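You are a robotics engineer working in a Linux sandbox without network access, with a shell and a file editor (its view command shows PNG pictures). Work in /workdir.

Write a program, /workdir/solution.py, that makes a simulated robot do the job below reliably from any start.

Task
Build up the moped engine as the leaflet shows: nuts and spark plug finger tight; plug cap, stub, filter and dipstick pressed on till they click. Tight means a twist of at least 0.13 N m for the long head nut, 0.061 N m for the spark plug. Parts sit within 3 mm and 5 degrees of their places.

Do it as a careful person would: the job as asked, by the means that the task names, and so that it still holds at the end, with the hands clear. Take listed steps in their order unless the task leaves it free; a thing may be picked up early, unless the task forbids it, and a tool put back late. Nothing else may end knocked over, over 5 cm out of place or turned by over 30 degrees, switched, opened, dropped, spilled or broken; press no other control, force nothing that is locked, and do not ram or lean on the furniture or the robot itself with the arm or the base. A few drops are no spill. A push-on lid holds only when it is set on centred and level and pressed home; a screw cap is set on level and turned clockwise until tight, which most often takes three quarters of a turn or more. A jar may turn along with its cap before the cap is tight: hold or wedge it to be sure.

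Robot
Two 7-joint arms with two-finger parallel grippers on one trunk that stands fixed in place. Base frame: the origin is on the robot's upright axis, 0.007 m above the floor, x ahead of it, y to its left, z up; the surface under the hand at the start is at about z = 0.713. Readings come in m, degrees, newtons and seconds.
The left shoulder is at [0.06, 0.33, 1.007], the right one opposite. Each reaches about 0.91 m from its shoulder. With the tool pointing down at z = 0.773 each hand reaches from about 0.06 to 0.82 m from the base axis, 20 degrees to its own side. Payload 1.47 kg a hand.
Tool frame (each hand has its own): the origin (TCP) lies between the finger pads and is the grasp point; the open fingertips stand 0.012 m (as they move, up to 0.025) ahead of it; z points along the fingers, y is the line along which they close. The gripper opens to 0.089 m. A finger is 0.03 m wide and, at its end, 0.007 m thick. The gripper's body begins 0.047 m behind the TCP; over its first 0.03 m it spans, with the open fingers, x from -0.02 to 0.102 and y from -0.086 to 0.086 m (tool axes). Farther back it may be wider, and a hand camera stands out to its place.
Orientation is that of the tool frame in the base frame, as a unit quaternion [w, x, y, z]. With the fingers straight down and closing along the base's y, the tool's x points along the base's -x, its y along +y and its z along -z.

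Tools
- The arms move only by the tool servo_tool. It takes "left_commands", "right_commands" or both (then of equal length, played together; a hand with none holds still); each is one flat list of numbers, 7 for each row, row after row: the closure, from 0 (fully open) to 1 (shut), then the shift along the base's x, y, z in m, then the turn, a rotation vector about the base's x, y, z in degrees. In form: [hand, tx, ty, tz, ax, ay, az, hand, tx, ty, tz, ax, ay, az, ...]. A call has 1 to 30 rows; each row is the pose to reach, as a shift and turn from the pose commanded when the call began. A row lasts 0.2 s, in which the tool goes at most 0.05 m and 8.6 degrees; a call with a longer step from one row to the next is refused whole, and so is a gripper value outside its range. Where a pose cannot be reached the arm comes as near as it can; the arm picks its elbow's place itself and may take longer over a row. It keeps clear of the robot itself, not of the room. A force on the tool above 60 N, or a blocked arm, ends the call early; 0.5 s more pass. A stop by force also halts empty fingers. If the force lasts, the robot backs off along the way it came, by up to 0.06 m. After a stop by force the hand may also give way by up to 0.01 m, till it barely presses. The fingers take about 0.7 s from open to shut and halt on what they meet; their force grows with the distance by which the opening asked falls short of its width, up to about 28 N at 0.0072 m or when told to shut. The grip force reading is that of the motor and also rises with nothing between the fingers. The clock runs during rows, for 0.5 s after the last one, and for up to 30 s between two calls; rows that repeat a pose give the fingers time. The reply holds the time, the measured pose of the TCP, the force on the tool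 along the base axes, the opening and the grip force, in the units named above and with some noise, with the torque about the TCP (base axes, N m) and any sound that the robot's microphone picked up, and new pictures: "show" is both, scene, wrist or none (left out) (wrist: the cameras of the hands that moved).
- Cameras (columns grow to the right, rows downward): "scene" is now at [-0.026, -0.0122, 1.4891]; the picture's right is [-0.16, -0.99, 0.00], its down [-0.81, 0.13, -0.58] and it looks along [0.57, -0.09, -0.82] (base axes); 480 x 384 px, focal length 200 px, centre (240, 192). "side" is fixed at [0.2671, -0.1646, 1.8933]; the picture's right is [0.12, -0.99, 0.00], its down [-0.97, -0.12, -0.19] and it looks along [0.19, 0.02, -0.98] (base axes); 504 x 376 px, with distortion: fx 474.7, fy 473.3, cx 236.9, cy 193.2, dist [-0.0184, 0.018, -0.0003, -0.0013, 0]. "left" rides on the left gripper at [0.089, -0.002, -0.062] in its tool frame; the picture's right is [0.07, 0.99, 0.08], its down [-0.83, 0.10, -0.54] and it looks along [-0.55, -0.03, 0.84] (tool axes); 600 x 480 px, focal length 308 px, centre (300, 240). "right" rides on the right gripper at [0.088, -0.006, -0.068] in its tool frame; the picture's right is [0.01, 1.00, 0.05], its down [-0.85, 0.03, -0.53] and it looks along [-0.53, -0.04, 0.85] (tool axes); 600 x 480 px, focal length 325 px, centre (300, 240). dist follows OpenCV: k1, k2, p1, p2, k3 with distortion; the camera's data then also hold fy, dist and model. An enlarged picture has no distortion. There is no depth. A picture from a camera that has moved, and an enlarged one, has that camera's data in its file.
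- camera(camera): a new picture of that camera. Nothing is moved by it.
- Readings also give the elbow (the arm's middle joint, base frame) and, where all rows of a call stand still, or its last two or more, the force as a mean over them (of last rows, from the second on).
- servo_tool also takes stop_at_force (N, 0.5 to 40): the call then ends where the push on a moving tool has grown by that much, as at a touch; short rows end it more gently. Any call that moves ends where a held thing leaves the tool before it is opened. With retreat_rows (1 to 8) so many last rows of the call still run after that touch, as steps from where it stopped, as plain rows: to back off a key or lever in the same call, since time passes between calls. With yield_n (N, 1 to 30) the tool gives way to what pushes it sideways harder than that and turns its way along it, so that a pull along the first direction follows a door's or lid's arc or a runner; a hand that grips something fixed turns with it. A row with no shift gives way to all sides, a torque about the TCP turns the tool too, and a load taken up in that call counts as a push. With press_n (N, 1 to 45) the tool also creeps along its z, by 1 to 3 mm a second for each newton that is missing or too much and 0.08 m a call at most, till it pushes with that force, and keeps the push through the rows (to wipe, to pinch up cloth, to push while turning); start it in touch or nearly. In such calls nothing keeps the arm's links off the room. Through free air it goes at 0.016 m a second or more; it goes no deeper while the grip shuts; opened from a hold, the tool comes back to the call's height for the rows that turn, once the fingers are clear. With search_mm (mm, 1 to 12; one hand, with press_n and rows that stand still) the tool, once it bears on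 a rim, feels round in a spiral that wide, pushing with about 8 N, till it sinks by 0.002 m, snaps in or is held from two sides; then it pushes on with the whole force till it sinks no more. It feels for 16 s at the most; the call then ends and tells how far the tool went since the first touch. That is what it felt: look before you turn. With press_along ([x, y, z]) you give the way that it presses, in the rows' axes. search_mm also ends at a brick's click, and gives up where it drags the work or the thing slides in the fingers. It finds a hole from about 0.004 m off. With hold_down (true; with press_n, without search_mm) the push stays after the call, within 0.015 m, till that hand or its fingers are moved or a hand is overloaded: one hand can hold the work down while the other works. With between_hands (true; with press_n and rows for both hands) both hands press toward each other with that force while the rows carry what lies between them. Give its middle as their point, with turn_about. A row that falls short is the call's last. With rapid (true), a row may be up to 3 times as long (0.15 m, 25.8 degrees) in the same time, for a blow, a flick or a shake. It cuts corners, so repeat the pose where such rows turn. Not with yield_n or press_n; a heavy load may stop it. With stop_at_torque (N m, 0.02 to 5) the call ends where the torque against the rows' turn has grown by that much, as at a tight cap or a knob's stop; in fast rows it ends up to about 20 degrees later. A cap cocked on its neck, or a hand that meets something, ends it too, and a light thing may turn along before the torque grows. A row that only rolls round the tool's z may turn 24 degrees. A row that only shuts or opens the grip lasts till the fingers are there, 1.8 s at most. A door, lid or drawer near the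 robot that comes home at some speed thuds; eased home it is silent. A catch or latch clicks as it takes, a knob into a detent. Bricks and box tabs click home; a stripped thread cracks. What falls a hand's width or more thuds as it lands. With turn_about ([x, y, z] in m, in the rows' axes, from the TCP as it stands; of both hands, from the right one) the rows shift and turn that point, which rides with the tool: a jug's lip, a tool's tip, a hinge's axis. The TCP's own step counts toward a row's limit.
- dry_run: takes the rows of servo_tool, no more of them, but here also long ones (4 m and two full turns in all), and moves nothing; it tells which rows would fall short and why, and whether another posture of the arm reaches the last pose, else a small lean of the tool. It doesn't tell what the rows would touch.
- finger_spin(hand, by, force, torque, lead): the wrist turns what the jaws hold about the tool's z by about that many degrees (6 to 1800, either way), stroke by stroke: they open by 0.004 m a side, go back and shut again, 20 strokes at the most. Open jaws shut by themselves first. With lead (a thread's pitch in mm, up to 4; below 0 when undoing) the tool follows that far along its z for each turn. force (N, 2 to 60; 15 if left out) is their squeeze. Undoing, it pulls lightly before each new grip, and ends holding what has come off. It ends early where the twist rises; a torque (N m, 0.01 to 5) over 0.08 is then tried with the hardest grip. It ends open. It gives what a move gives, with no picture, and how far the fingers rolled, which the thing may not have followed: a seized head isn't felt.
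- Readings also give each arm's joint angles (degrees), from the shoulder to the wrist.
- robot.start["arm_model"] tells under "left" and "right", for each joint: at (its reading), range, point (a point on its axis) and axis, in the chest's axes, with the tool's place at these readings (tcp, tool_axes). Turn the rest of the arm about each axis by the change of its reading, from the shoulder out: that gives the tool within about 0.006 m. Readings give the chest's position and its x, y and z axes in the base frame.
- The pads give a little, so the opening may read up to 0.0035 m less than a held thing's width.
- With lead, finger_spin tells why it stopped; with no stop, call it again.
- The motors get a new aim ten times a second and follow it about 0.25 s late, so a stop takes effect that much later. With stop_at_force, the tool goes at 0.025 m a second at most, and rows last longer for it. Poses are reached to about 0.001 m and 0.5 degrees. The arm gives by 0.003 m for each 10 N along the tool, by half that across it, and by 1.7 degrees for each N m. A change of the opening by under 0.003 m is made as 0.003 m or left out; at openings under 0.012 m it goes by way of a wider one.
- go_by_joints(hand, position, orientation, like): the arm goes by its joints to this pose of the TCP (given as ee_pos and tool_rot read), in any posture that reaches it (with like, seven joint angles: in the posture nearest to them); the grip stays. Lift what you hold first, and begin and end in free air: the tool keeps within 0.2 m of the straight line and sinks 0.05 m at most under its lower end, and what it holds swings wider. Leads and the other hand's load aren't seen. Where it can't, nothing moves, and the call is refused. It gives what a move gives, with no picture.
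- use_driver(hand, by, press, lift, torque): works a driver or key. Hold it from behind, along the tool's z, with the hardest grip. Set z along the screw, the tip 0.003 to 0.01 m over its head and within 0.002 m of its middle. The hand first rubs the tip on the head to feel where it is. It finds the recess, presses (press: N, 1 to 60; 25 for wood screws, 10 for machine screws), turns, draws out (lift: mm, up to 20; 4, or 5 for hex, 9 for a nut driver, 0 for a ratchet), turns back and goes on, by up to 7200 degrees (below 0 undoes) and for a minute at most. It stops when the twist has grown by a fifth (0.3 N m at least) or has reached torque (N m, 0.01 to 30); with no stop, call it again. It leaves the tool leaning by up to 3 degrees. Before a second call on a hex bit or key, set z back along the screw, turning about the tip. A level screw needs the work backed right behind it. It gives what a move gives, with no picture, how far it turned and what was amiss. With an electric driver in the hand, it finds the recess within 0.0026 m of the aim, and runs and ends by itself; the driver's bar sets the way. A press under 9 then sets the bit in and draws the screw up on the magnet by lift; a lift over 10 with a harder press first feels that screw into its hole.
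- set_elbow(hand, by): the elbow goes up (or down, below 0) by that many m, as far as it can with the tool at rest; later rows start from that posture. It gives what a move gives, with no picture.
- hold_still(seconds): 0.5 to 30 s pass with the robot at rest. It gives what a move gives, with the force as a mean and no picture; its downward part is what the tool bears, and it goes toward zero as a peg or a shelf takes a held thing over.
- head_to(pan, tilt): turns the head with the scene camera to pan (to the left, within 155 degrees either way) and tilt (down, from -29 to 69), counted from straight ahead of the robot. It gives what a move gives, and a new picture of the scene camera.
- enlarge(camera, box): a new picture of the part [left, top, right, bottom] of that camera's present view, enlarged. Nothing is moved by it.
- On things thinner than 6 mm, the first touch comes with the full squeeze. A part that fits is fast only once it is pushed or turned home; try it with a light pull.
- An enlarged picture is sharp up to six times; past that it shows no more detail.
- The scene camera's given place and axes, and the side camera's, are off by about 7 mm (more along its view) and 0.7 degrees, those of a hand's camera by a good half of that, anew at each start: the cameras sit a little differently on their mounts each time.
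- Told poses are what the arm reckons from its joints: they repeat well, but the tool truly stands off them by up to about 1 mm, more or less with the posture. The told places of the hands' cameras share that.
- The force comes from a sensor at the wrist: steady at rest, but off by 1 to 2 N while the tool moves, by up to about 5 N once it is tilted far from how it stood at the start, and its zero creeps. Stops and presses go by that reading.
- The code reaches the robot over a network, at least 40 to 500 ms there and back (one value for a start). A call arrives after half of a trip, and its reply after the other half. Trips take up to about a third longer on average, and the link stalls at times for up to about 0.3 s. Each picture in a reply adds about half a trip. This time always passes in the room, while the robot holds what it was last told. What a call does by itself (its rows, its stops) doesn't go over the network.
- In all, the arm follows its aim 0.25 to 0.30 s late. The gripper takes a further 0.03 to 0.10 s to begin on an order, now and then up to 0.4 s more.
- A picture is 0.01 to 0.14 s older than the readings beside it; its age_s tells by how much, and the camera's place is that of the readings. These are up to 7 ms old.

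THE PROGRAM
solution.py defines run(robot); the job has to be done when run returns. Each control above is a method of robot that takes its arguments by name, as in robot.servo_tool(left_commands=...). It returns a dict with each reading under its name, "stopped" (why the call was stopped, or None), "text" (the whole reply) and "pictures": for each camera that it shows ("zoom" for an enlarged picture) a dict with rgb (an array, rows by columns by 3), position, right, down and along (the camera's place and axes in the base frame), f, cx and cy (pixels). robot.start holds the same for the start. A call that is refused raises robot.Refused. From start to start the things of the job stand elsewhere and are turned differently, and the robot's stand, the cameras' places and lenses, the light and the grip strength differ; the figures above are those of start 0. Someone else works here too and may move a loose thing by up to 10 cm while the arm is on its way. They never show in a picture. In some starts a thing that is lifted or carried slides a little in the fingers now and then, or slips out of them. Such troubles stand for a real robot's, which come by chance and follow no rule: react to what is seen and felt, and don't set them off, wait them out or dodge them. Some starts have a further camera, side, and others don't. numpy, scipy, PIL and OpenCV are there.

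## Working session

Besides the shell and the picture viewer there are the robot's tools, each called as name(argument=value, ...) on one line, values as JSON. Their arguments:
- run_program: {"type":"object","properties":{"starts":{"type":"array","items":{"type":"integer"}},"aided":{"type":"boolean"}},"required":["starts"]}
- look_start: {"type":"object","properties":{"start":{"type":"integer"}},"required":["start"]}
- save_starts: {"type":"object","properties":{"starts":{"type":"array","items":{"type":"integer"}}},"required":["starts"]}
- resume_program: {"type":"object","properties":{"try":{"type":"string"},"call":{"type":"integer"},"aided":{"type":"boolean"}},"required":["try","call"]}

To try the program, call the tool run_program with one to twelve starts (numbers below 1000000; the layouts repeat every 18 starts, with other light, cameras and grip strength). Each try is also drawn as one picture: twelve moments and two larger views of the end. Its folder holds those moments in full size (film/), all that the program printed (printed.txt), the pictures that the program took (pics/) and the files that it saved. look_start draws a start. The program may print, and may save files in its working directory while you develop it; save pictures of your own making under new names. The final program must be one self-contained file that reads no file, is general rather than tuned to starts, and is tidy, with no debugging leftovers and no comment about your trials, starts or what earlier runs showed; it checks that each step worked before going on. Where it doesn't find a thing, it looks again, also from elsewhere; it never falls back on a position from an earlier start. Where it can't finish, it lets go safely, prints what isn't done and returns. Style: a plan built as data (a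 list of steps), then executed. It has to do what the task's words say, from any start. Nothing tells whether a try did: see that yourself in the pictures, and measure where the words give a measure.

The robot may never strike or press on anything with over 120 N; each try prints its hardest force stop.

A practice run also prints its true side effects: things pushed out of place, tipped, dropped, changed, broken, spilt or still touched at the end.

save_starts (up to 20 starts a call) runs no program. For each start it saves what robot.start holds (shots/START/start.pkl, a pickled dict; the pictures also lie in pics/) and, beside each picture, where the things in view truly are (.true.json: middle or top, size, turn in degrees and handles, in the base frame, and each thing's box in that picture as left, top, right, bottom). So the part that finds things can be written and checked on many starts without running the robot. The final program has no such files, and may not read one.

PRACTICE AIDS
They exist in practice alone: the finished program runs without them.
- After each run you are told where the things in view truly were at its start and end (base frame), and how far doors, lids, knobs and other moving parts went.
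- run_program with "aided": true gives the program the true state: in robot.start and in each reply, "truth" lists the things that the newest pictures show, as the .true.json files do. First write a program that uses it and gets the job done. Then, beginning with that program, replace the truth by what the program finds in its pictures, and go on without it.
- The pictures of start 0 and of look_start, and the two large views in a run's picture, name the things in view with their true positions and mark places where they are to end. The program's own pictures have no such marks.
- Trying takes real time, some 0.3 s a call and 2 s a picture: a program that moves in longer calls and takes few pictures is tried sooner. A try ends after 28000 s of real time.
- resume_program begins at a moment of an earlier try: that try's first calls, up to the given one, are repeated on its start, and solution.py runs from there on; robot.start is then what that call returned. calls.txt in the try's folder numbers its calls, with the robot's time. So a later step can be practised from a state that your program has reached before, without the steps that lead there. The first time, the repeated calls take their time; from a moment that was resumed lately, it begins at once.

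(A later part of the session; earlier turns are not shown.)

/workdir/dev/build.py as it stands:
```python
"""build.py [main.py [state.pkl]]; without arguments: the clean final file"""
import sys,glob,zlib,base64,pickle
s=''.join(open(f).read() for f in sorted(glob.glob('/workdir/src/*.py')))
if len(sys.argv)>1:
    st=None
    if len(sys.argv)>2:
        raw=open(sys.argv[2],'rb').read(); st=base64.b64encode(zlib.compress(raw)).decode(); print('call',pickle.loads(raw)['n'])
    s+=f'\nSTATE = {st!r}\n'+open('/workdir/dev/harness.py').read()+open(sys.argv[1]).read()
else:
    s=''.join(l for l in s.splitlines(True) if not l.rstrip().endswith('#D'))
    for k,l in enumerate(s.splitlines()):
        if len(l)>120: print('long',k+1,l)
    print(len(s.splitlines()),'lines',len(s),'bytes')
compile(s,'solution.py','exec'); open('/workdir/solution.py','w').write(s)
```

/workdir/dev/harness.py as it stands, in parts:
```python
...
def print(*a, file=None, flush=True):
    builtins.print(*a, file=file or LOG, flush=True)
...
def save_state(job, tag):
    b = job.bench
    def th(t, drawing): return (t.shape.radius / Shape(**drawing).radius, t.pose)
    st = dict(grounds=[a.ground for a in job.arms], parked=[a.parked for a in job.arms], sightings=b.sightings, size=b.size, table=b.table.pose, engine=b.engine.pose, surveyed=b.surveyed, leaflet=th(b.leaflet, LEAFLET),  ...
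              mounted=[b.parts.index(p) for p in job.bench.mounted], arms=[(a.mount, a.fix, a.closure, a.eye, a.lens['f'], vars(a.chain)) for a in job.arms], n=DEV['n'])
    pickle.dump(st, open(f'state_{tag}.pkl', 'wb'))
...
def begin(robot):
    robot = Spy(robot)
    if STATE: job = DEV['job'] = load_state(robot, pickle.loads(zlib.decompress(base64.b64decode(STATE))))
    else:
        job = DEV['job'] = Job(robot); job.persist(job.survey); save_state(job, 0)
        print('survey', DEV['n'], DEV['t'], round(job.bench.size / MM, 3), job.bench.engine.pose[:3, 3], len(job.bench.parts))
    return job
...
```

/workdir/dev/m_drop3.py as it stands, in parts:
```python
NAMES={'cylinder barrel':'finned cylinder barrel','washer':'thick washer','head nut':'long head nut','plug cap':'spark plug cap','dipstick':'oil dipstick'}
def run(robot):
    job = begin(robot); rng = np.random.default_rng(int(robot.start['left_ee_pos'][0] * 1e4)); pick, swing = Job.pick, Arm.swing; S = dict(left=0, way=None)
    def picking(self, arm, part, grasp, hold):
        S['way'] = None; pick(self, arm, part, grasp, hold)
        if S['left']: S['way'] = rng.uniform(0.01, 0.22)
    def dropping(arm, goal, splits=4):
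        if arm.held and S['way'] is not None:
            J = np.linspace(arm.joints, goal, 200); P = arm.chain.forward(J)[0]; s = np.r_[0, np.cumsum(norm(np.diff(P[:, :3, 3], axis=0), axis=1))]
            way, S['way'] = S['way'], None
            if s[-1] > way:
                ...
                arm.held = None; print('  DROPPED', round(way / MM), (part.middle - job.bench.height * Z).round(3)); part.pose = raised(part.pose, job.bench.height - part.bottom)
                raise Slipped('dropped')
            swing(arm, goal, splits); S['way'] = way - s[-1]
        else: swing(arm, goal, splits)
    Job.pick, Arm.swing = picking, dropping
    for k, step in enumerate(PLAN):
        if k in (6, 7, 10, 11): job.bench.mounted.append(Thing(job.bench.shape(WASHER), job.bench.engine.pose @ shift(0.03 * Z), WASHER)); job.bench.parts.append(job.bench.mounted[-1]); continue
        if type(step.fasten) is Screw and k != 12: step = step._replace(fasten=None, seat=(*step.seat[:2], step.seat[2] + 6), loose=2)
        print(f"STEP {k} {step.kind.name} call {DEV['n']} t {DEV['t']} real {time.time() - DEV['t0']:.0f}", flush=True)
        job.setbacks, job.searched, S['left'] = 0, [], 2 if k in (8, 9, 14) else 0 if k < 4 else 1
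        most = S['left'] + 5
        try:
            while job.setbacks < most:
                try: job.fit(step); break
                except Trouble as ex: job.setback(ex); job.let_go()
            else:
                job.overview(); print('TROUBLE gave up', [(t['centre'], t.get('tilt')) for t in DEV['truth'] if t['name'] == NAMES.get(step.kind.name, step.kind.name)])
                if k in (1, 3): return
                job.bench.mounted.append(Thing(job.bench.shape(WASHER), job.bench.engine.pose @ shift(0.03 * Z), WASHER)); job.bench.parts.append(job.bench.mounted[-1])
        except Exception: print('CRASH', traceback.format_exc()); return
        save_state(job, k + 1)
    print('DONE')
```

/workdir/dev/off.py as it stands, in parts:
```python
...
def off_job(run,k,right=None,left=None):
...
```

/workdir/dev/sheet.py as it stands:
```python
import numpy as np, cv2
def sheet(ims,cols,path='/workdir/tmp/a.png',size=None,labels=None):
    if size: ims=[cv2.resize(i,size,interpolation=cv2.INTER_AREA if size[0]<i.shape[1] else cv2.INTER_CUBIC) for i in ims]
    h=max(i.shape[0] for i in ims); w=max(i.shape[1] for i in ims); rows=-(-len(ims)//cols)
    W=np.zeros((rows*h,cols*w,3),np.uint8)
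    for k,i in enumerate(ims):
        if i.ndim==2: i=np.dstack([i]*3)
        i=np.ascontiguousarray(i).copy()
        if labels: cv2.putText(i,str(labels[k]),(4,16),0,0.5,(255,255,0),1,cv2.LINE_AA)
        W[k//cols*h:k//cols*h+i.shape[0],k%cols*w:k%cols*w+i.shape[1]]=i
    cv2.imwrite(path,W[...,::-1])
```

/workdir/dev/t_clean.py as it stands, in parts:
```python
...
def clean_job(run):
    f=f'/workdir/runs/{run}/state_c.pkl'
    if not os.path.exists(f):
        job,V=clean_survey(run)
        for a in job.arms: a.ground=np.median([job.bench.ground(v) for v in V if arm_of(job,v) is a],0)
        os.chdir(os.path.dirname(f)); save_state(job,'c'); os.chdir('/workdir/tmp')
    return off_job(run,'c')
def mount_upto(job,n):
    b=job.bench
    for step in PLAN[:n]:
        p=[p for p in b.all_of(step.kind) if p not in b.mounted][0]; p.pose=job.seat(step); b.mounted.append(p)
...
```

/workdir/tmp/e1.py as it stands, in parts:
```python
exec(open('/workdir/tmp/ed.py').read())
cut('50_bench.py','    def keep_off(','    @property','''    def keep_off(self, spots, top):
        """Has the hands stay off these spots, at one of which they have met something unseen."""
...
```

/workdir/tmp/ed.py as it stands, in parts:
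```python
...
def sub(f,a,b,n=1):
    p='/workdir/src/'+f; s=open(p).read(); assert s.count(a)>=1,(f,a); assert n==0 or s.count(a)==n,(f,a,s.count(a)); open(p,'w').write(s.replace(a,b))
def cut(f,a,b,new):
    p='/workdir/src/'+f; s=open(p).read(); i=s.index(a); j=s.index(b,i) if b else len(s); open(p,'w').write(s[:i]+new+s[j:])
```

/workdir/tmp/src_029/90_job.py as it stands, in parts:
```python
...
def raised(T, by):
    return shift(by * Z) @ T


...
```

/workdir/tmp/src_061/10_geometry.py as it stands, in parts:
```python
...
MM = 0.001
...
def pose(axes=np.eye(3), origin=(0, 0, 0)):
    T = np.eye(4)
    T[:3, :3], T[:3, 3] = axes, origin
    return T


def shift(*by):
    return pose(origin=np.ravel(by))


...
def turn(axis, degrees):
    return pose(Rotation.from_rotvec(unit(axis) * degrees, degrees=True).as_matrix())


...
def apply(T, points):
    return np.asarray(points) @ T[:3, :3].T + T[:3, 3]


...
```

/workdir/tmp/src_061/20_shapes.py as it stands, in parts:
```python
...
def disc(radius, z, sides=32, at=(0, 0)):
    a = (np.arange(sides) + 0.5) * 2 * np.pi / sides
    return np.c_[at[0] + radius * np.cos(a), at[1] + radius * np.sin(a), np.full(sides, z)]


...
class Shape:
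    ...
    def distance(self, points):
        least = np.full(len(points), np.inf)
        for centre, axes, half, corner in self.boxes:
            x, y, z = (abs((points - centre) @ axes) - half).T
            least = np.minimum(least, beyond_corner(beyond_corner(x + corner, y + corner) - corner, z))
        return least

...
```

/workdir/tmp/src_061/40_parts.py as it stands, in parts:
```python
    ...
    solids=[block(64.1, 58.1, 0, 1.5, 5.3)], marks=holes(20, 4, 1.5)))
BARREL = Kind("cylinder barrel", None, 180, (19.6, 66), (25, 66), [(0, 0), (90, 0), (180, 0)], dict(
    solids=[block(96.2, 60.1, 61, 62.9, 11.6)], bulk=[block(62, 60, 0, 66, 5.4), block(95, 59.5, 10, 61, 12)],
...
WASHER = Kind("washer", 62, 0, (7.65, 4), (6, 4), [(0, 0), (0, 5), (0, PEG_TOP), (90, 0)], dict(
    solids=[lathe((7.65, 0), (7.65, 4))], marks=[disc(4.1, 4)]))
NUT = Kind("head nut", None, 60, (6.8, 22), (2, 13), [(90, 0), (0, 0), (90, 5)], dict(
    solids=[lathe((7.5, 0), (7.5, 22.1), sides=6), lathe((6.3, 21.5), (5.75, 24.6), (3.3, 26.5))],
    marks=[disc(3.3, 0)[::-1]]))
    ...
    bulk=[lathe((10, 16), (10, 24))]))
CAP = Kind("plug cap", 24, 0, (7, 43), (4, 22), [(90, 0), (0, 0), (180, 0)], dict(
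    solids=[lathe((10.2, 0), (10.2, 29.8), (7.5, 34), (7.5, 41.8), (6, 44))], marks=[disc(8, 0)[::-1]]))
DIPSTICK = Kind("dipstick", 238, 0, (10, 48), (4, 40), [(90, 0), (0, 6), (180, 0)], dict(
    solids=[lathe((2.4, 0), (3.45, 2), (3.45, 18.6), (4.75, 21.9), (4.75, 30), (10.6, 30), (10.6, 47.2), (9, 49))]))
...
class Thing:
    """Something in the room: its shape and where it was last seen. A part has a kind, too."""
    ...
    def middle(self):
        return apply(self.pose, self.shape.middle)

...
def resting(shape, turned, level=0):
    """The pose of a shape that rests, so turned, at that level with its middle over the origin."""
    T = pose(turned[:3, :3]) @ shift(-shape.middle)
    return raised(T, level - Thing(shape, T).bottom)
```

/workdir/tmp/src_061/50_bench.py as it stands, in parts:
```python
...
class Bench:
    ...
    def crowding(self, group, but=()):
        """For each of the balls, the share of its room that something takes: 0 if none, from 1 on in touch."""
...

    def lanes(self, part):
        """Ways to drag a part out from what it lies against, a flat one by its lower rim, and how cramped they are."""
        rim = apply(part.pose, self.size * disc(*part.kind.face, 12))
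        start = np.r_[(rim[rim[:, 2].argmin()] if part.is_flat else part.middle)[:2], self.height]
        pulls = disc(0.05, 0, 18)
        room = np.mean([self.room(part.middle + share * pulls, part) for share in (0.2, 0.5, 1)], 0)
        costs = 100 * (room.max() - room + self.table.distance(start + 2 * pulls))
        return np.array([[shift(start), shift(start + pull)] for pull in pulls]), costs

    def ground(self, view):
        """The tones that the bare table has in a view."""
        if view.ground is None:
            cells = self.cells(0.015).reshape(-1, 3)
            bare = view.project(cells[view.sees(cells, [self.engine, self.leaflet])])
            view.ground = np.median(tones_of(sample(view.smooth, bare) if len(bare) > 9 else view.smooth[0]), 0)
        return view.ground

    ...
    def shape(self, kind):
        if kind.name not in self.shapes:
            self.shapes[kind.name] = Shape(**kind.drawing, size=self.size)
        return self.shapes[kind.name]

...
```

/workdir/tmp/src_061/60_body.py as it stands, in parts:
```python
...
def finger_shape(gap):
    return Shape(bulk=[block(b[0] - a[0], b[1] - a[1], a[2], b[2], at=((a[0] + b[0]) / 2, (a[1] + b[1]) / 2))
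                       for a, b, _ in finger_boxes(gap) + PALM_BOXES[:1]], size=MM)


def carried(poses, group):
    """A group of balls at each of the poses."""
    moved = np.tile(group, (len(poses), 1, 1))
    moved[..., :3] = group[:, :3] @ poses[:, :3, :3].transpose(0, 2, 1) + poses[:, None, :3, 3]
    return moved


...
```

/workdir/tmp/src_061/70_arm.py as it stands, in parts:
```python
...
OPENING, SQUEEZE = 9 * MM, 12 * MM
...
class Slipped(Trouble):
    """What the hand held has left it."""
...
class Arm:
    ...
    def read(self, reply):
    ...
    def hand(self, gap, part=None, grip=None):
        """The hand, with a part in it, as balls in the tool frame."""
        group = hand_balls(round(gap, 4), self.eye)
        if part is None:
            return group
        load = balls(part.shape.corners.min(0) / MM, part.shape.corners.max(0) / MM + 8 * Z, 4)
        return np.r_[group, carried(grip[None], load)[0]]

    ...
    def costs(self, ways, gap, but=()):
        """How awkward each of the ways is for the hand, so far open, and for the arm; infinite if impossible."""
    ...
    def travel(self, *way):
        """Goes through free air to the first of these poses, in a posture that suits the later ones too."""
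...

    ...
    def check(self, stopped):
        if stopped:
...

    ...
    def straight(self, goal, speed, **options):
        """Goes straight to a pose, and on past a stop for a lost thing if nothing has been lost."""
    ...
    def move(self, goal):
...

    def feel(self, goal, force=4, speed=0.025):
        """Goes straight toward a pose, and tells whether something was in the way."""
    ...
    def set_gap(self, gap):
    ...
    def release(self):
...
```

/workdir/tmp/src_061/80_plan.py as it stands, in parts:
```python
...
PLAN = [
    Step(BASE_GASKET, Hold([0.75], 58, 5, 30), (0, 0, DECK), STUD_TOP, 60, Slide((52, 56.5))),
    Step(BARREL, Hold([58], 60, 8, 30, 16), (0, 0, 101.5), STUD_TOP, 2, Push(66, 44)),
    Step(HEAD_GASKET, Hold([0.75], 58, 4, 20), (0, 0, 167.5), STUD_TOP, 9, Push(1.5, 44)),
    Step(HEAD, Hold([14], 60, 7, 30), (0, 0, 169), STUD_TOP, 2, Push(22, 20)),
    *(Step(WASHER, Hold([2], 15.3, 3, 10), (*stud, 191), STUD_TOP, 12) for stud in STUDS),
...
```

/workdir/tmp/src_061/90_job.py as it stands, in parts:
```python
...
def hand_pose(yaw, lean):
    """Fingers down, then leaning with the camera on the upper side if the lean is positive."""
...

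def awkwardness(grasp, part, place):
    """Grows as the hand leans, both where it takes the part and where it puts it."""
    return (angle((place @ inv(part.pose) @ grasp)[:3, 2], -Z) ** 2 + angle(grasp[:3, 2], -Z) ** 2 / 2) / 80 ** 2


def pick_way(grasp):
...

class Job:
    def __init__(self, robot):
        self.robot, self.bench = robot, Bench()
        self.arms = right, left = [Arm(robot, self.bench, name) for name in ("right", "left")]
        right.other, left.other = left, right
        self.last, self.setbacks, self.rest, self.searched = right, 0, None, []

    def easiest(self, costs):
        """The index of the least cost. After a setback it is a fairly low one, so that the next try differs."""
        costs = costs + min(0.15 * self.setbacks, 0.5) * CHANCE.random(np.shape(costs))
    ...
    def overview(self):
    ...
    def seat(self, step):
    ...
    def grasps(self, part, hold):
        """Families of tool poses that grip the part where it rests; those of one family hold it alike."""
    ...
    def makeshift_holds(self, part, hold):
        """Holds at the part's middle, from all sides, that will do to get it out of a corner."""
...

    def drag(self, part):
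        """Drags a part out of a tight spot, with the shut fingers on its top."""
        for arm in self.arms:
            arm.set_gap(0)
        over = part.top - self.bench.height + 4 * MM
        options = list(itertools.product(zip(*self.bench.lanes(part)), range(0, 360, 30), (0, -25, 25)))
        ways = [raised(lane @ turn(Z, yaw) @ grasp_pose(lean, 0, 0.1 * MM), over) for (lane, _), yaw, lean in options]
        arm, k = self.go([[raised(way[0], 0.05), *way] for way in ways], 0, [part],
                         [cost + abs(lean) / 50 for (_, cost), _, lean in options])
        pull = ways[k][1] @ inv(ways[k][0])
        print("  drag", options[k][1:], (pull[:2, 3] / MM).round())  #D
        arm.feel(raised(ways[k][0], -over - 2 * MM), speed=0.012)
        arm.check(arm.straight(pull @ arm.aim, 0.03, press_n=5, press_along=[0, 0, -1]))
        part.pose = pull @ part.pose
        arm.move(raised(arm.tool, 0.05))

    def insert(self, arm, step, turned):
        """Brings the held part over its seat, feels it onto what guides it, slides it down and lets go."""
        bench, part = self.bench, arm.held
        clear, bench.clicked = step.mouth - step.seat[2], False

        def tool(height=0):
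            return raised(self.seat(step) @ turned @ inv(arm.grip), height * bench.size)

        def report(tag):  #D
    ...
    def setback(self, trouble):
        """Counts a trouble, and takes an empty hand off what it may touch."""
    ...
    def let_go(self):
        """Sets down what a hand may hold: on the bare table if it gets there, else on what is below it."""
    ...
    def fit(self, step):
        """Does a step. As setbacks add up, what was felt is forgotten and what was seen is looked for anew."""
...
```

```bash
cd /workdir && sed -n 175,310p src/70_arm.py; sed -n 255,286p src/90_job.py
```

```text
    def route(self, goal):
        """Postures that lead to the goal through free air, with as much room as can be had."""
        hand = self.hand(self.gap, self.held, self.grip).copy()
        hand[:, 4] = 50 * MM

        def crowding(joints):
            poses = self.chain.forward(joints)[0]
            return np.c_[self.link_crowding(joints), self.bench.crowding(carried(poses, hand), [self.held]).max(1)]

        ends = np.array([self.joints, goal])
        near, far = map(self.lifted, ends)
        nodes = [*ends, *near, *far]
        for one, other in itertools.permutations(near[-1:] + far[-1:], 2):
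            nodes += [np.r_[one[:4], other[4:]], np.r_[other[0], one[1:]]]
        for end, swing in itertools.product(ends, (*ends[:, 0], 25, 50)):
            nodes.append(np.r_[swing, -30, 0, 115, end[4:]])
        at_ends = crowding(ends)
        for tolerable in (0.5, 0.6, 0.7) if at_ends[1].max() < 0.97 else ():
            allowed = np.maximum(at_ends.max(0) + 0.02, tolerable)
            path = shortest_path(np.array(nodes), lambda steps: (crowding(steps) <= allowed).all())
            if path:
                return path
            for end in ends:
                beside = end + CHANCE.normal(0, 15, (80, 7))
                beside = beside[self.chain.strain(beside) < 0.75]
                nodes += list(beside[np.argsort(crowding(beside).max(1) + crowding((beside + end) / 2).max(1))[:5]])
        raise Trouble(f"the {self.name} arm has no free way")

    # ---- moves

    def swing(self, goal, splits=4):
        """Goes to a posture by the joints; in halves if that is refused or the tool would stray far on the way."""
        poses = self.chain.forward(np.linspace(self.joints, goal, 15))[0]
        places = poses[:, :3, 3]
        if (norm(places - np.linspace(places[0], places[-1], 15), axis=1).max() < 0.16
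                and places[:, 2].min() > places[[0, -1], 2].min() - 0.035):
            x, y, z, w = Rotation.from_matrix(poses[-1, :3, :3]).as_quat().tolist()
            with suppress(Refusal):
                stopped = self.call("go_by_joints", poses[-1], hand=self.name, position=places[-1].tolist(),
                                    orientation=[w, x, y, z], like=goal.tolist())
                if LET_SLIP not in stopped:
                    return self.check(stopped)
        if not splits:
            raise Trouble(f"the {self.name} arm found no way")
        self.swing((self.joints + goal) / 2, splits - 1)
        self.swing(goal, splits - 1)

    def travel(self, *way):
        """Goes through free air to the first of these poses, in a posture that suits the later ones too."""
        (goal,), (cost,) = self.postures([way])
        if np.isinf(cost):
            raise Trouble(f"the place is out of the {self.name} arm's reach")
        for joints in self.route(goal):
            self.swing(joints)

    def park(self):
        ways = [[shift(0.24, y * self.side, 1.15) @ turn(Z, 180) @ DOWN] for y in (0.32, 0.27, 0.22, 0.17)]
        if all(norm(way[0] - self.tool) > 0.05 for way in ways):
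            self.travel(*ways[np.argmin(self.postures(ways)[1] + 0.4 * np.arange(4))])
        self.parked = self.bulk()

    def check(self, stopped):
        if stopped:
            raise Trouble(f"the {self.name} arm {stopped}")

    def servo(self, poses, **options):
        rows = [[self.closure, *(T - self.aim)[:3, 3], *turn_between(self.aim, T)] for T in poses]
        options[f"{self.name}_commands"] = np.ravel(rows).round(5).tolist()
        return self.call("servo_tool", poses[-1], **options)

    def straight(self, goal, speed, **options):
        """Goes straight to a pose, and on past a stop for a lost thing if nothing has been lost."""
        for _ in range(3):
            rows = max(norm((goal - self.aim)[:3, 3]) / (0.2 * speed), norm(turn_between(self.aim, goal)) / 7, 1)
            shares = np.linspace(0, 1, min(int(np.ceil(rows)), 30) + 1)[1:]
            stopped = self.servo([between(self.aim, goal, share) for share in shares], **options)
            if LET_SLIP not in stopped:
                break
        return stopped

    def move(self, goal):
        self.check(self.straight(goal, 0.025, stop_at_force=15))

    def feel(self, goal, force=4, speed=0.025):
        """Goes straight toward a pose, and tells whether something was in the way."""
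        return bool(self.straight(goal, speed, stop_at_force=force))

    def bear_down(self, force, rows, aside=0, **options):
        """Steps aside and creeps down till the hand pushes with that force. For more than a full push, rows sink."""
        sink = max(force - FULL_PUSH, 0) * 0.2 * MM * Z
        return self.servo([shift(aside - k * sink) @ self.aim for k in range(rows)], press_n=min(force, FULL_PUSH),
                          press_along=[0, 0, -1], **options)

    def push_till_click(self, most):
        """Pushes down harder and harder, and eases off. The aim leads by as much as the arm gives sideways."""
        start, lead, before = self.tool, 0, 10
        for force in (10, 15, 20, 26, 33, most, 3):
            if force < before or not self.bench.clicked:
                astray = apply(self.tool - start, fingertip(self.gap) * Z) * (1, 1, 0)
                aside = (lead - astray) * force / before - lead
                lead, before = 0 if self.bear_down(force, 9, aside, yield_n=4) else lead + aside, force
                print("   bore", force, (apply(self.tool - start, fingertip(0) * Z) / MM).round(1), self.force.round())  #D

    def shove(self, home):
        """Pushes down toward a pose, as hard as it takes, and eases off. Tells whether the hand has got there."""
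        self.feel(raised(home, -4 * MM), 6, 0.012)
        for force in (12, 20, 28, 36, 45, 45):
            if (self.tool - home)[2, 3] > 1.5 * MM:
                self.bear_down(force, 15, yield_n=2)
                print("  shoved", force, ((self.tool - home)[:3, 3] / MM).round(1))  #D
        self.bear_down(3, 12, yield_n=2)
        print("  eased", ((self.tool - home)[:3, 3] / MM).round(1))  #D
        return abs((self.tool - home)[2, 3]) < 2.8 * MM

    def set_gap(self, gap):
        self.closure = closure(gap)
        self.straight(self.aim, 1)

    def pinch(self, gap):
        """Shuts the fingers while they bear lightly on what is below them."""
        self.bear_down(5, 8)
        self.closure = closure(gap)
        self.bear_down(5, 8)

    def take(self, part):
        self.held, self.grip, self.held_width = part, inv(self.tool) @ part.pose, self.gap

    def release(self):
        self.held = None
        self.set_gap(self.held_width + OPENING)


        reach = (fingertip(width + OPENING) - fingertip(width)) * grasp[2, 2]
        is_low = -0.5 * MM < Thing(finger_shape(width), grasp).bottom - part.bottom < MM or hold.depth == PINCH
        if arm.feel(raised(grasp, -reach - 3 * MM if is_low else 0), 3, 0.008):
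            if hold.depth == PINCH:
                return arm.pinch(width - SQUEEZE)
            arm.move(raised(arm.tool, reach + 0.5 * MM))
        arm.set_gap(0 if hold.skew else width - SQUEEZE)

    def sight_part(self, arm, part):
        """Corrects the pose of the part that the hand is over, unless something hides it. Returns the correction."""
        view, screens = arm.look(part.middle + grid(*[part.shape.radius + 0.005] * 2)), self.bench.fixtures
        fit = search(part.shape, [part.pose], grid(4 * MM, 0.5 * MM), [view], 0.5 * MM, screens, 200)[0]
        fit = refine(part.shape, fit.pose, [view], (2, 2, 0.2, 0, 0, 5), 1.5 * MM, screens)
        note("hover", part, fit, [view])  #D
        if fit.score > 0.38 - 0.06 * min(self.setbacks, 3):
            correction, part.pose = fit.pose @ inv(part.pose), fit.pose
            return correction
        if self.bench.hidden_share(part, view.eye) > 0.5:
            return np.eye(4)
        raise Trouble(f"the {part.kind.name} has been moved")

    def pick(self, arm, part, grasp, hold):
        bench, width = self.bench, hold.width * self.bench.size
        self.turn_to(arm).set_gap(width + OPENING)
        arm.travel(*pick_way(grasp))
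        grasp = self.sight_part(arm, part) @ grasp
        arm.move(grasp @ shift(-0.03 * Z))
        if arm.feel(raised(grasp, 3 * MM)):
            tips = [(0, side * (width / 2 + OPENING), fingertip(width)) for side in (-1, 1)]
            bench.keep_off(apply(grasp, tips), part.top)
        else:
            self.shut_on(arm, part, grasp, hold)
```

```bash
cd /workdir && export OMP_NUM_THREADS=1; cat > dev/t_cover.py <<'E'
exec(open('/workdir/dev/t_clean.py').read())
def touching(T):
    c=apply(T,finger_shape(0).corners); return shift(-c[c[:,2]<c[:,2].min()+0.5*MM].mean(0))@T
def can_pick(job,part,step):
    b=job.bench
    for hold in (step.hold,*job.makeshift_holds(part,step.hold)):
        G=np.array(list(job.grasps(part,hold))).reshape(-1,4,4); w=hold.width*b.size
        for a in job.arms:
            ok=b.crowding(carried(G,a.hand(w)),[part]).max(1)<=1.35
            if ok.any() and np.isfinite(a.costs([pick_way(g) for g in G[ok]],w+OPENING,[part])).any(): return True
    return False
def can_touch(job,part,O):
    S=[shift(*part.middle[:2],part.top+4*MM)@T for T in O]
    c=np.min([a.costs([[T@shift(-0.05*Z),T] for T in S],0,[part]) for a in job.arms],0)
    return int(np.isfinite(c).sum())
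OLD=[touching(hand_pose(y,l)) for y in range(0,360,30) for l in (0,-25,25)]
MID=[touching(hand_pose(y,l)) for y in range(0,360,15) for l in (0,-25,25,45,65)]
NEW=[touching(hand_pose(y,l)@turn(X,r)) for y in range(0,360,20) for l in (0,-20,20,45) for r in (-45,-25,25,45)]
if __name__=='__main__':
  rng=np.random.default_rng(1)
  for run in sys.argv[1:]:
    job=clean_job(run) if run>'058' else off_job(run,0); b=job.bench; mount_upto(job,11); job.setbacks=1
    b.parts=[p for p in b.parts if p.kind is not NUT or p in b.mounted]; print(run,b.engine.pose[:2,3],b.leaflet.pose[:2,3])
    for x,y in [(63,56),(50,42),(100,42),(140,45),(-50,40),(-50,0),(0,70),(63,-56),(50,-42),(100,-42),(-50,-40),(0,-70),(170,0)]:
        sh=b.shape(NUT); spot=apply(b.engine.pose,np.array([x,y,4*(abs(y)<70)])*b.size)
        part=Thing(sh,shift(spot)@turn(Z,46.7 if x==63 else rng.uniform(0,360))@resting(sh,turn(Y,90)),NUT); b.parts.append(part)
        p=can_pick(job,part,PLAN[11]); o=p or can_touch(job,part,OLD)
        if not o: print('  ',x,y,'mid',can_touch(job,part,MID),'new',can_touch(job,part,NEW),flush=True)
        else: print('  ',x,y,'pick' if p else f'old {o}',flush=True)
        b.parts.remove(part)
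E
(timeout 570 python dev/t_cover.py 062_start148 054_start121 054_start122 > tmp/e1.txt 2>&1 & timeout 570 python dev/t_cover.py 054_start123 054_start125 054_start126  > tmp/e2.txt 2>&1; wait); paste tmp/e1.txt tmp/e2.txt | expand -t 60
```

```text
062_start148 [0.5949 0.1033] [0.8209 0.1071]                054_start123 [ 0.498  -0.0325] [ 0.725  -0.1465]
   63 56 mid 0 new 5                                           63 56 mid 1 new 23
   50 42 mid 0 new 0                                           50 42 mid 0 new 0
   100 42 mid 0 new 2                                          100 42 mid 0 new 8
   140 45 mid 0 new 2                                          140 45 mid 2 new 8
   -50 40 mid 0 new 9                                          -50 40 mid 0 new 13
   -50 0 mid 0 new 0                                           -50 0 mid 0 new 7
   0 70 pick                                                   0 70 pick
   63 -56 mid 12 new 50                                        63 -56 mid 11 new 47
   50 -42 mid 0 new 0                                          50 -42 mid 0 new 0
   100 -42 mid 0 new 8                                         100 -42 mid 0 new 8
   -50 -40 mid 0 new 14                                        -50 -40 mid 0 new 21
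   0 -70 mid 0 new 16                                          0 -70 mid 0 new 18
   170 0 mid 0 new 0                                           170 0 mid 0 new 0
054_start121 [0.5507 0.058 ] [0.7736 0.1287]                054_start125 [ 0.4447 -0.013 ] [ 0.656  -0.1419]
   63 56 mid 0 new 13                                          63 56 mid 4 new 22
   50 42 mid 0 new 0                                           50 42 mid 0 new 0
   100 42 mid 0 new 4                                          100 42 mid 0 new 6
   140 45 mid 0 new 4                                          140 45 mid 1 new 10
   -50 40 mid 0 new 14                                         -50 40 mid 2 new 19
   -50 0 mid 0 new 0                                           -50 0 mid 0 new 11
   0 70 mid 2 new 17                                           0 70 mid 6 new 25
   63 -56 mid 12 new 49                                        63 -56 mid 12 new 46
   50 -42 mid 0 new 0                                          50 -42 mid 0 new 0
   100 -42 mid 0 new 9                                         100 -42 mid 0 new 8
   -50 -40 mid 0 new 14                                        -50 -40 mid 2 new 22
   0 -70 mid 0 new 18                                          0 -70 mid 0 new 19
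   170 0 mid 0 new 0                                           170 0 mid 0 new 0
054_start122 [0.5453 0.0486] [0.677  0.0681]                054_start126 [ 0.5384 -0.0623] [ 0.7664 -0.1232]
   63 56 mid 0 new 5                                           63 56 mid 1 new 15
   50 42 mid 0 new 0                                           50 42 mid 0 new 0
   100 42 mid 0 new 0                                          100 42 pick
   140 45 mid 0 new 0                                          140 45 pick
   -50 40 mid 0 new 11                                         -50 40 mid 1 new 14
   -50 0 mid 0 new 6                                           -50 0 mid 0 new 10
   0 70 mid 1 new 4                                            0 70 mid 4 new 14
   63 -56 mid 12 new 46                                        63 -56 mid 11 new 52
   50 -42 mid 0 new 0                                          50 -42 mid 0 new 0
   100 -42 mid 0 new 9                                         100 -42 mid 0 new 8
   -50 -40 mid 0 new 17                                        -50 -40 mid 1 new 22
   0 -70 mid 0 new 16                                          0 -70 mid 1 new 19
   170 0 mid 0 new 0                                           170 0 mid 0 new 0
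```

```bash
cd /workdir && export OMP_NUM_THREADS=1; python - <<'E'
exec(open('/workdir/tmp/ed.py').read())
cut('50_bench.py','    def lanes(self, part):','    def ground(self, view):','''    def lanes(self, part):
        """Shifts that would get a part out from what it lies against, and how cramped they are."""
        pulls = disc(0.05, 0, 18)
        room = np.mean([self.room(part.middle + share * pulls, part) for share in (0.2, 0.5, 1)], 0)
        overhang = self.table.distance(np.r_[part.middle[:2], self.height] + 2 * pulls)
        return pulls, 100 * (room.max() - room + overhang)

''')
cut('90_job.py','    def drag(self, part):','    def insert(self','''    def drag(self, part):
        """Drags a part out of a tight spot with an edge of the shut fingers on its top; a flat one by its lower rim."""
        for arm in self.arms:
            arm.set_gap(0)
        rim = apply(part.pose, self.bench.size * disc(*part.kind.face, 12))
        spot = shift(*(rim[rim[:, 2].argmin()] if part.is_flat else part.middle)[:2], part.top + 4 * MM)
        turns = np.array(list(itertools.product(range(0, 360, 20), (0, -25, 25, 45), (0, -25, 25, -45, 45))))
        starts, leaning = np.array([spot @ touch_pose(*by) for by in turns]), abs(turns[:, 1:]).sum(1) / 50
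        costs = leaning + np.min([arm.costs(starts[:, None], 0, [part]) for arm in self.arms], 0)
        options = list(itertools.product(np.argsort(costs)[:30], zip(*self.bench.lanes(part))))
        ways = [drag_way(starts[k], pull) for k, (pull, _) in options]
        arm, k = self.go(ways, 0, [part], [leaning[k] + cramped for k, (_, cramped) in options])
        _, start, _, end, away = ways[k]
        print("  drag", turns[options[k][0]], ((end - start)[:2, 3] / MM).round(), (apply(inv(self.bench.engine.pose), part.middle) / MM).round())  #D
        arm.feel(start)
        arm.feel(raised(start, self.bench.height - spot[2, 3] - 2 * MM), speed=0.012)
        arm.check(arm.straight(end @ inv(start) @ arm.aim, 0.015, press_n=5, press_along=[0, 0, -1]))
        part.pose = end @ inv(start) @ part.pose
        arm.move(end)
        arm.move(away)

''')
sub('90_job.py','''def awkwardness(''','''def touch_pose(yaw, lean, roll):
    """The pose of a hand that leans sideways too, with the lowest edge of its shut fingers at the origin."""
    turned = hand_pose(yaw, lean) @ turn(X, roll)
    corners = apply(turned, finger_shape(0).corners)
    return shift(-corners[corners[:, 2] < corners[:, 2].min() + 0.5 * MM].mean(0)) @ turned


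def awkwardness(''')
sub('90_job.py','''class Job:
''','''def drag_way(start, pull):
    over, halfway, end = start @ shift(-0.05 * Z), shift(pull / 2) @ start, shift(pull) @ start
    return [over, start, halfway, end, shift(pull) @ over]


class Job:
''')
E
cat > dev/m_drop4.py <<'E'
NAMES={'cylinder barrel':'finned cylinder barrel','washer':'thick washer','head nut':'long head nut','plug cap':'spark plug cap','dipstick':'oil dipstick'}
def run(robot):
    job = begin(robot); b = job.bench; rng = np.random.default_rng(int(robot.start['left_ee_pos'][0] * 1e4)); insert = Job.insert; S = dict(left=0)
    def dropping(self, arm, step, turned):
        if not S['left']: return insert(self, arm, step, turned)
        S['left'] -= 1; part = arm.held
        x, y = [(rng.uniform(50, 165), rng.uniform(46, 60)), (rng.uniform(50, 165), -rng.uniform(46, 60)), (-54, rng.uniform(-60, 60))][rng.integers(3)]
        Hs = np.arange(30, 260, 15)
        ways = [[raised(T, 0.04), T] for h in Hs for yaw in range(0, 360, 30) for T in [b.engine.pose @ shift(np.array([x, y, h]) * b.size) @ turn(Z, yaw) @ shift(-part.shape.middle) @ inv(arm.grip)]]
        k = np.argmin(arm.costs(ways, arm.gap + OPENING, [part]) + np.repeat(Hs, 12) / 60)
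        arm.travel(*ways[k]); arm.feel(ways[k][1]); arm.release(); print('  DROPPED', round(x), round(y), Hs[k // 12])
        part.pose = raised(part.pose, b.height - part.bottom)
        raise Slipped('dropped')
    Job.insert = dropping
    def skip(): b.mounted.append(Thing(b.shape(WASHER), b.engine.pose @ shift(0.03 * Z), WASHER)); b.parts.append(b.mounted[-1])
    for k, step in enumerate(PLAN):
        if k < len(b.mounted): continue
        if type(step.fasten) is Screw and k != 12: step = step._replace(fasten=None, seat=(*step.seat[:2], step.seat[2] + 6), loose=2)
        print(f"STEP {k} {step.kind.name} call {DEV['n']} t {DEV['t']} real {time.time() - DEV['t0']:.0f}", flush=True)
        job.setbacks, job.searched, S['left'] = 0, [], int(k in (7, 11, 12, 13, 14, 15))
        try:
            while job.setbacks < 6:
                try: job.fit(step); break
                except Trouble as ex: job.setback(ex); job.let_go()
            else:
                job.overview(); print('TROUBLE gave up', [(t['centre'], t.get('tilt')) for t in DEV['truth'] if t['name'] == NAMES.get(step.kind.name, step.kind.name)])
                if k < 4: return
                skip()
                if k == 12: skip()
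                if k == 14: S['nofilter'] = 1
        except Exception: print('CRASH', traceback.format_exc()); return
        save_state(job, k + 1)
        if k == 15: break
    print('DONE')
E
cat > dev/t_148b.py <<'E'
__name__='x'; exec(open('/workdir/dev/t_148.py').read())
part.pose=shift(np.array([0.653,0.05,b.height+0.0037+0.006])-part.middle)@part.pose
class Done(Exception): pass
def go(ways,gap,but=(),extra=0):
    c=np.array([a.costs(ways,gap,but)+extra for a in job.arms]); print(np.isfinite(c).sum(1),c.min()); i,k=np.unravel_index(c.argmin(),c.shape); print(ways[k][1].round(2),(ways[k][3]-ways[k][1])[:3,3]); job.arms[i].travel(*ways[k]); print(job.arms[i].trail); raise Done
job.go=go
for a in job.arms: a.set_gap=lambda g,a=a: setattr(a,'gap',g)
t=time.time()
with suppress(Done): job.drag(part)
print(time.time()-t)
E
python dev/t_148b.py
```

```text
  lies 89.7 -0.6
0.7549212490984157 [0.6454 0.0516 0.7237] 0.0 46.6708272599547 [60.4934 47.9263  6.6114] 0.0009362754571920061
leaflet [0.8209 0.1071 0.7202] 4.742398847316595
[9 0] 2.56486712507341
[[ 0.94  0.31 -0.14  0.65]
 [ 0.34 -0.85  0.4   0.05]
 [-0.   -0.42 -0.91  0.76]
 [ 0.    0.    0.    1.  ]] [ 0.0171 -0.047   0.    ]
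[array([23., 57.,  0., 61., 28., 64., -9.])]
2.069035768508911
```

```bash
cd /workdir && python dev/build.py dev/m_drop4.py
```

```text
(no output)
```

run_program(starts=[19,20,21,22,23,25], aided=true)

```text
start 19: the program ran to its end; ended at 4674 s after 2044 calls; force stops 1, the hardest at 87 N; side effects: none; picture: runs/064_start19/film.png
truly, at the start (base frame, m): base gasket middle [0.307, 0.076, 0.733], turned 108.0 degrees; finned cylinder barrel middle [0.43, 0.151, 0.749], turned -53.0 degrees; copper head gasket middle [0.307, 0.188, 0.733], turned 70.0 degrees; cylinder head middle [0.513, 0.287, 0.732], turned 152.0 degrees; thick washer middle [0.271, -0.206, 0.734], turned -57.0 degrees; thick washer middle [0.275, -0.253, 0.734], turned 84.0 degrees; thick washer middle [0.278, -0.3, 0.734], turned -103.0 degrees; thick washer middle [0.282, -0.348, 0.734], turned -70.0 degrees; long head nut middle [0.561, -0.231, 0.722], turned 142.0 degrees; long head nut middle [0.314, -0.019, 0.722], turned 25.0 degrees; long head nut middle [0.605, -0.21, 0.722], turned 96.0 degrees; long head nut middle [0.537, -0.176, 0.722], turned -124.0 degrees; spark plug middle [0.575, -0.01, 0.724], turned 72.0 degrees; spark plug cap middle [0.55, 0.094, 0.726], turned -102.0 degrees; intake stub middle [0.244, -0.037, 0.73], turned 101.0 degrees; air filter middle [0.581, -0.101, 0.739], turned 18.0 degrees
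truly, at the end (base frame, m): base gasket middle [0.428, 0.034, 0.82], turned 93.0 degrees; finned cylinder barrel middle [0.427, 0.034, 0.855], turned -87.0 degrees; copper head gasket middle [0.427, 0.033, 0.89], turned 92.0 degrees; cylinder head middle [0.427, 0.033, 0.908], turned 91.0 degrees; thick washer middle [0.45, 0.059, 0.916], turned -21.0 degrees; thick washer middle [0.451, 0.009, 0.916], turned -111.0 degrees; thick washer middle [0.483, -0.096, 0.722], turned -168.0 degrees; thick washer middle [0.404, 0.058, 0.916], turned 126.0 degrees; long head nut middle [0.45, 0.059, 0.938], turned -94.0 degrees; long head nut middle [0.404, 0.058, 0.938], turned -69.0 degrees; long head nut middle [0.451, 0.009, 0.938], turned 46.0 degrees; long head nut middle [0.377, -0.046, 0.734], turned -179.0 degrees; spark plug middle [0.427, 0.033, 0.936], turned -11.0 degrees; spark plug cap middle [0.427, 0.033, 0.974], turned -11.0 degrees; intake stub middle [0.429, -0.056, 0.813], turned 60.0 degrees; air filter middle [0.581, -0.101, 0.739], turned 18.0 degrees

start 20: the program ran to its end; ended at 1963 s after 1014 calls; force stops 1, the hardest at 78 N; side effects: none; picture: runs/064_start20/film.png
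truly, at the start (base frame, m): base gasket middle [0.346, 0.353, 0.741], turned 95.0 degrees; finned cylinder barrel middle [0.322, 0.095, 0.758], turned 178.0 degrees; copper head gasket middle [0.321, 0.256, 0.741], turned 69.0 degrees; cylinder head middle [0.532, 0.339, 0.741], turned 13.0 degrees; thick washer middle [0.304, -0.113, 0.743], turned 89.0 degrees; thick washer middle [0.297, -0.159, 0.743], turned 83.0 degrees; thick washer middle [0.291, -0.204, 0.743], turned 65.0 degrees; thick washer middle [0.284, -0.251, 0.743], turned 107.0 degrees; long head nut middle [0.297, 0.005, 0.731], turned 103.0 degrees; long head nut middle [0.586, -0.325, 0.731], turned -122.0 degrees; long head nut middle [0.509, -0.122, 0.731], turned 58.0 degrees; long head nut middle [0.302, -0.347, 0.731], turned 58.0 degrees; spark plug middle [0.238, -0.108, 0.733], turned -16.0 degrees; spark plug cap middle [0.591, -0.071, 0.735], turned -176.0 degrees; intake stub middle [0.612, -0.26, 0.739], turned -129.0 degrees; air filter middle [0.637, 0.09, 0.748], turned -55.0 degrees
truly, at the end (base frame, m): base gasket middle [0.484, 0.117, 0.826], turned -96.0 degrees; finned cylinder barrel middle [0.483, 0.117, 0.86], turned -96.0 degrees; copper head gasket middle [0.483, 0.117, 0.895], turned 84.0 degrees; cylinder head middle [0.483, 0.118, 0.912], turned -99.0 degrees; thick washer middle [0.508, 0.139, 0.92], turned 149.0 degrees; thick washer middle [0.502, 0.091, 0.92], turned 92.0 degrees; thick washer middle [0.464, 0.145, 0.92], turned 67.0 degrees; thick washer middle [0.458, 0.096, 0.92], turned 56.0 degrees; long head nut middle [0.503, 0.091, 0.941], turned -66.0 degrees; long head nut middle [0.458, 0.096, 0.941], turned 84.0 degrees; long head nut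 middle [0.463, 0.144, 0.941], turned -84.0 degrees; long head nut middle [0.508, 0.14, 0.941], turned -101.0 degrees; spark plug middle [0.483, 0.118, 0.939], turned -125.0 degrees; spark plug cap middle [0.483, 0.118, 0.976], turned -180.0 degrees; intake stub middle [0.474, 0.031, 0.82], turned 44.0 degrees; air filter middle [0.637, 0.09, 0.748], turned -55.0 degrees

start 21: the program ran to its end; ended at 1662 s after 872 calls; force stops 1, the hardest at 105 N; side effects: none; picture: runs/064_start21/film.png
truly, at the start (base frame, m): base gasket middle [0.286, 0.458, 0.73], turned 93.0 degrees; finned cylinder barrel middle [0.439, 0.486, 0.748], turned 66.0 degrees; copper head gasket middle [0.31, 0.35, 0.73], turned -78.0 degrees; cylinder head middle [0.549, 0.489, 0.731], turned -174.0 degrees; thick washer middle [0.354, -0.11, 0.733], turned 106.0 degrees; thick washer middle [0.358, -0.155, 0.733], turned -90.0 degrees; thick washer middle [0.365, -0.201, 0.733], turned -71.0 degrees; thick washer middle [0.369, -0.248, 0.733], turned 78.0 degrees; long head nut middle [0.599, 0.207, 0.721], turned 38.0 degrees; long head nut middle [0.744, -0.059, 0.721], turned 135.0 degrees; long head nut middle [0.34, 0.037, 0.721], turned -45.0 degrees; long head nut middle [0.295, 0.246, 0.721], turned -44.0 degrees; spark plug middle [0.258, -0.034, 0.723], turned -126.0 degrees; spark plug cap middle [0.523, -0.012, 0.725], turned -153.0 degrees; intake stub middle [0.629, -0.073, 0.729], turned 24.0 degrees; air filter middle [0.569, 0.077, 0.738], turned -65.0 degrees
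truly, at the end (base frame, m): base gasket middle [0.468, 0.226, 0.817], turned 92.0 degrees; finned cylinder barrel middle [0.467, 0.225, 0.851], turned 92.0 degrees; copper head gasket middle [0.468, 0.226, 0.885], turned 91.0 degrees; cylinder head middle [0.468, 0.226, 0.902], turned -89.0 degrees; thick washer middle [0.488, 0.251, 0.912], turned -169.0 degrees; thick washer middle [0.444, 0.249, 0.91], turned 159.0 degrees; thick washer middle [0.447, 0.2, 0.91], turned -47.0 degrees; thick washer middle [0.491, 0.202, 0.91], turned 76.0 degrees; long head nut middle [0.444, 0.249, 0.932], turned -75.0 degrees; long head nut middle [0.49, 0.202, 0.932], turned -88.0 degrees; long head nut middle [0.446, 0.201, 0.932], turned -58.0 degrees; long head nut middle [0.489, 0.251, 0.932], turned 122.0 degrees; spark plug middle [0.468, 0.226, 0.93], turned -96.0 degrees; spark plug cap middle [0.468, 0.226, 0.967], turned 140.0 degrees; intake stub middle [0.47, 0.138, 0.81], turned 40.0 degrees; air filter middle [0.569, 0.077, 0.738], turned -65.0 degrees

start 22: the program ran to its end; ended at 2375 s after 1147 calls; force stops 0; side effects: none; picture: runs/064_start22/film.png
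truly, at the start (base frame, m): base gasket middle [0.452, -0.048, 0.735], turned 82.0 degrees; finned cylinder barrel middle [0.459, 0.064, 0.75], turned -119.0 degrees; copper head gasket middle [0.451, -0.157, 0.735], turned -81.0 degrees; cylinder head middle [0.648, 0.425, 0.734], turned -110.0 degrees; thick washer middle [0.445, 0.316, 0.736], turned 94.0 degrees; thick washer middle [0.436, 0.274, 0.736], turned 98.0 degrees; thick washer middle [0.427, 0.233, 0.736], turned -94.0 degrees; thick washer middle [0.42, 0.189, 0.736], turned 63.0 degrees; long head nut middle [0.728, -0.098, 0.725], turned -142.0 degrees; long head nut middle [0.525, -0.163, 0.725], turned -88.0 degrees; long head nut middle [0.667, -0.348, 0.725], turned 21.0 degrees; long head nut middle [0.745, -0.185, 0.725], turned -55.0 degrees; spark plug middle [0.461, -0.326, 0.727], turned 134.0 degrees; spark plug cap middle [0.586, -0.323, 0.729], turned -174.0 degrees; intake stub middle [0.666, -0.138, 0.733], turned 69.0 degrees; air filter middle [0.705, 0.111, 0.741], turned -93.0 degrees
truly, at the end (base frame, m): base gasket middle [0.595, 0.104, 0.814], turned 97.0 degrees; finned cylinder barrel middle [0.595, 0.104, 0.845], turned -83.0 degrees; copper head gasket middle [0.594, 0.103, 0.877], turned -85.0 degrees; cylinder head middle [0.594, 0.104, 0.892], turned -86.0 degrees; thick washer middle [0.612, 0.129, 0.9], turned 156.0 degrees; thick washer middle [0.571, 0.124, 0.9], turned 165.0 degrees; thick washer middle [0.576, 0.08, 0.9], turned -33.0 degrees; long head nut middle [0.571, 0.124, 0.92], turned -83.0 degrees; long head nut middle [0.612, 0.128, 0.92], turned -86.0 degrees; long head nut middle [0.576, 0.079, 0.92], turned -144.0 degrees; long head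 nut middle [0.617, 0.083, 0.92], turned 157.0 degrees; spark plug middle [0.594, 0.104, 0.918], turned 11.0 degrees; spark plug cap middle [0.594, 0.104, 0.952], turned 66.0 degrees; intake stub middle [0.602, 0.024, 0.808], turned -32.0 degrees; air filter middle [0.709, 0.114, 0.741], turned -95.0 degrees; oil dipstick middle [0.608, -0.027, 0.798], turned -156.0 degrees

start 23: the program ran to its end; ended at 1508 s after 787 calls; force stops 0; side effects: none; picture: runs/064_start23/film.png
truly, at the start (base frame, m): base gasket middle [0.325, 0.4, 0.734], turned -88.0 degrees; finned cylinder barrel middle [0.525, 0.297, 0.749], turned 117.0 degrees; copper head gasket middle [0.353, 0.303, 0.734], turned -76.0 degrees; cylinder head middle [0.55, 0.458, 0.733], turned -18.0 degrees; thick washer middle [0.381, -0.114, 0.734], turned 120.0 degrees; thick washer middle [0.379, -0.157, 0.734], turned -90.0 degrees; thick washer middle [0.378, -0.201, 0.734], turned -82.0 degrees; thick washer middle [0.377, -0.244, 0.734], turned 70.0 degrees; long head nut middle [0.329, 0.162, 0.724], turned -172.0 degrees; long head nut middle [0.318, -0.007, 0.724], turned -134.0 degrees; long head nut middle [0.43, -0.276, 0.724], turned 137.0 degrees; long head nut middle [0.313, -0.203, 0.724], turned 50.0 degrees; spark plug middle [0.366, 0.061, 0.725], turned -144.0 degrees; spark plug cap middle [0.464, -0.314, 0.727], turned -8.0 degrees; intake stub middle [0.559, -0.33, 0.731], turned -89.0 degrees; air filter middle [0.6, 0.04, 0.739], turned 58.0 degrees
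truly, at the end (base frame, m): base gasket middle [0.49, 0.166, 0.813], turned 94.0 degrees; finned cylinder barrel middle [0.49, 0.165, 0.845], turned 94.0 degrees; copper head gasket middle [0.491, 0.164, 0.876], turned -86.0 degrees; cylinder head middle [0.49, 0.165, 0.892], turned -87.0 degrees; thick washer middle [0.471, 0.141, 0.9], turned -168.0 degrees; thick washer middle [0.468, 0.186, 0.9], turned -58.0 degrees; thick washer middle [0.512, 0.144, 0.9], turned -21.0 degrees; thick washer middle [0.509, 0.189, 0.9], turned 132.0 degrees; long head nut middle [0.512, 0.144, 0.92], turned 61.0 degrees; long head nut middle [0.509, 0.189, 0.92], turned 34.0 degrees; long head nut middle [0.471, 0.141, 0.92], turned 17.0 degrees; long head nut middle [0.468, 0.187, 0.92], turned -57.0 degrees; spark plug middle [0.49, 0.165, 0.918], turned 78.0 degrees; spark plug cap middle [0.49, 0.165, 0.953], turned -2.0 degrees; intake stub middle [0.495, 0.084, 0.807], turned -165.0 degrees; air filter middle [0.6, 0.04, 0.739], turned 58.0 degrees

start 25: the program ran to its end; ended at 1852 s after 940 calls; force stops 0; side effects: none; picture: runs/064_start25/film.png
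truly, at the start (base frame, m): base gasket middle [0.468, 0.23, 0.745], turned -87.0 degrees; finned cylinder barrel middle [0.69, 0.031, 0.763], turned -176.0 degrees; copper head gasket middle [0.475, 0.121, 0.745], turned -87.0 degrees; cylinder head middle [0.697, 0.196, 0.745], turned -115.0 degrees; thick washer middle [0.457, -0.168, 0.747], turned -90.0 degrees; thick washer middle [0.456, -0.215, 0.747], turned -90.0 degrees; thick washer middle [0.456, -0.263, 0.747], turned -90.0 degrees; thick washer middle [0.456, -0.31, 0.747], turned -90.0 degrees; long head nut middle [0.741, -0.345, 0.735], turned -143.0 degrees; long head nut middle [0.444, -0.103, 0.735], turned 160.0 degrees; long head nut middle [0.398, -0.072, 0.735], turned 152.0 degrees; long head nut middle [0.495, -0.109, 0.735], turned -60.0 degrees; spark plug middle [0.645, -0.274, 0.737], turned -51.0 degrees; spark plug cap middle [0.483, -0.001, 0.739], turned 43.0 degrees; intake stub middle [0.432, -0.532, 0.744], turned -79.0 degrees; air filter middle [0.584, -0.527, 0.752], turned -124.0 degrees
truly, at the end (base frame, m): base gasket middle [0.576, -0.027, 0.832], turned -89.0 degrees; finned cylinder barrel middle [0.575, -0.026, 0.867], turned 91.0 degrees; copper head gasket middle [0.575, -0.027, 0.902], turned -89.0 degrees; cylinder head middle [0.575, -0.027, 0.919], turned 90.0 degrees; thick washer middle [0.552, -0.002, 0.927], turned -157.0 degrees; thick washer middle [0.553, -0.051, 0.927], turned -22.0 degrees; long head nut middle [0.598, -0.001, 0.949], turned -89.0 degrees; long head nut middle [0.552, -0.002, 0.949], turned -73.0 degrees; long head nut middle [0.554, -0.051, 0.949], turned -163.0 degrees; long head nut middle [0.599, -0.05, 0.949], turned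 92.0 degrees; spark plug middle [0.575, -0.027, 0.947], turned -125.0 degrees; spark plug cap middle [0.575, -0.027, 0.985], turned 33.0 degrees; intake stub middle [0.578, -0.114, 0.826], turned -146.0 degrees; air filter middle [0.584, -0.527, 0.752], turned -124.0 degrees; oil dipstick middle [0.579, -0.17, 0.816], turned -85.0 degrees; drilled wooden block middle [0.567, -0.325, 0.749], turned -89.0 degrees
```

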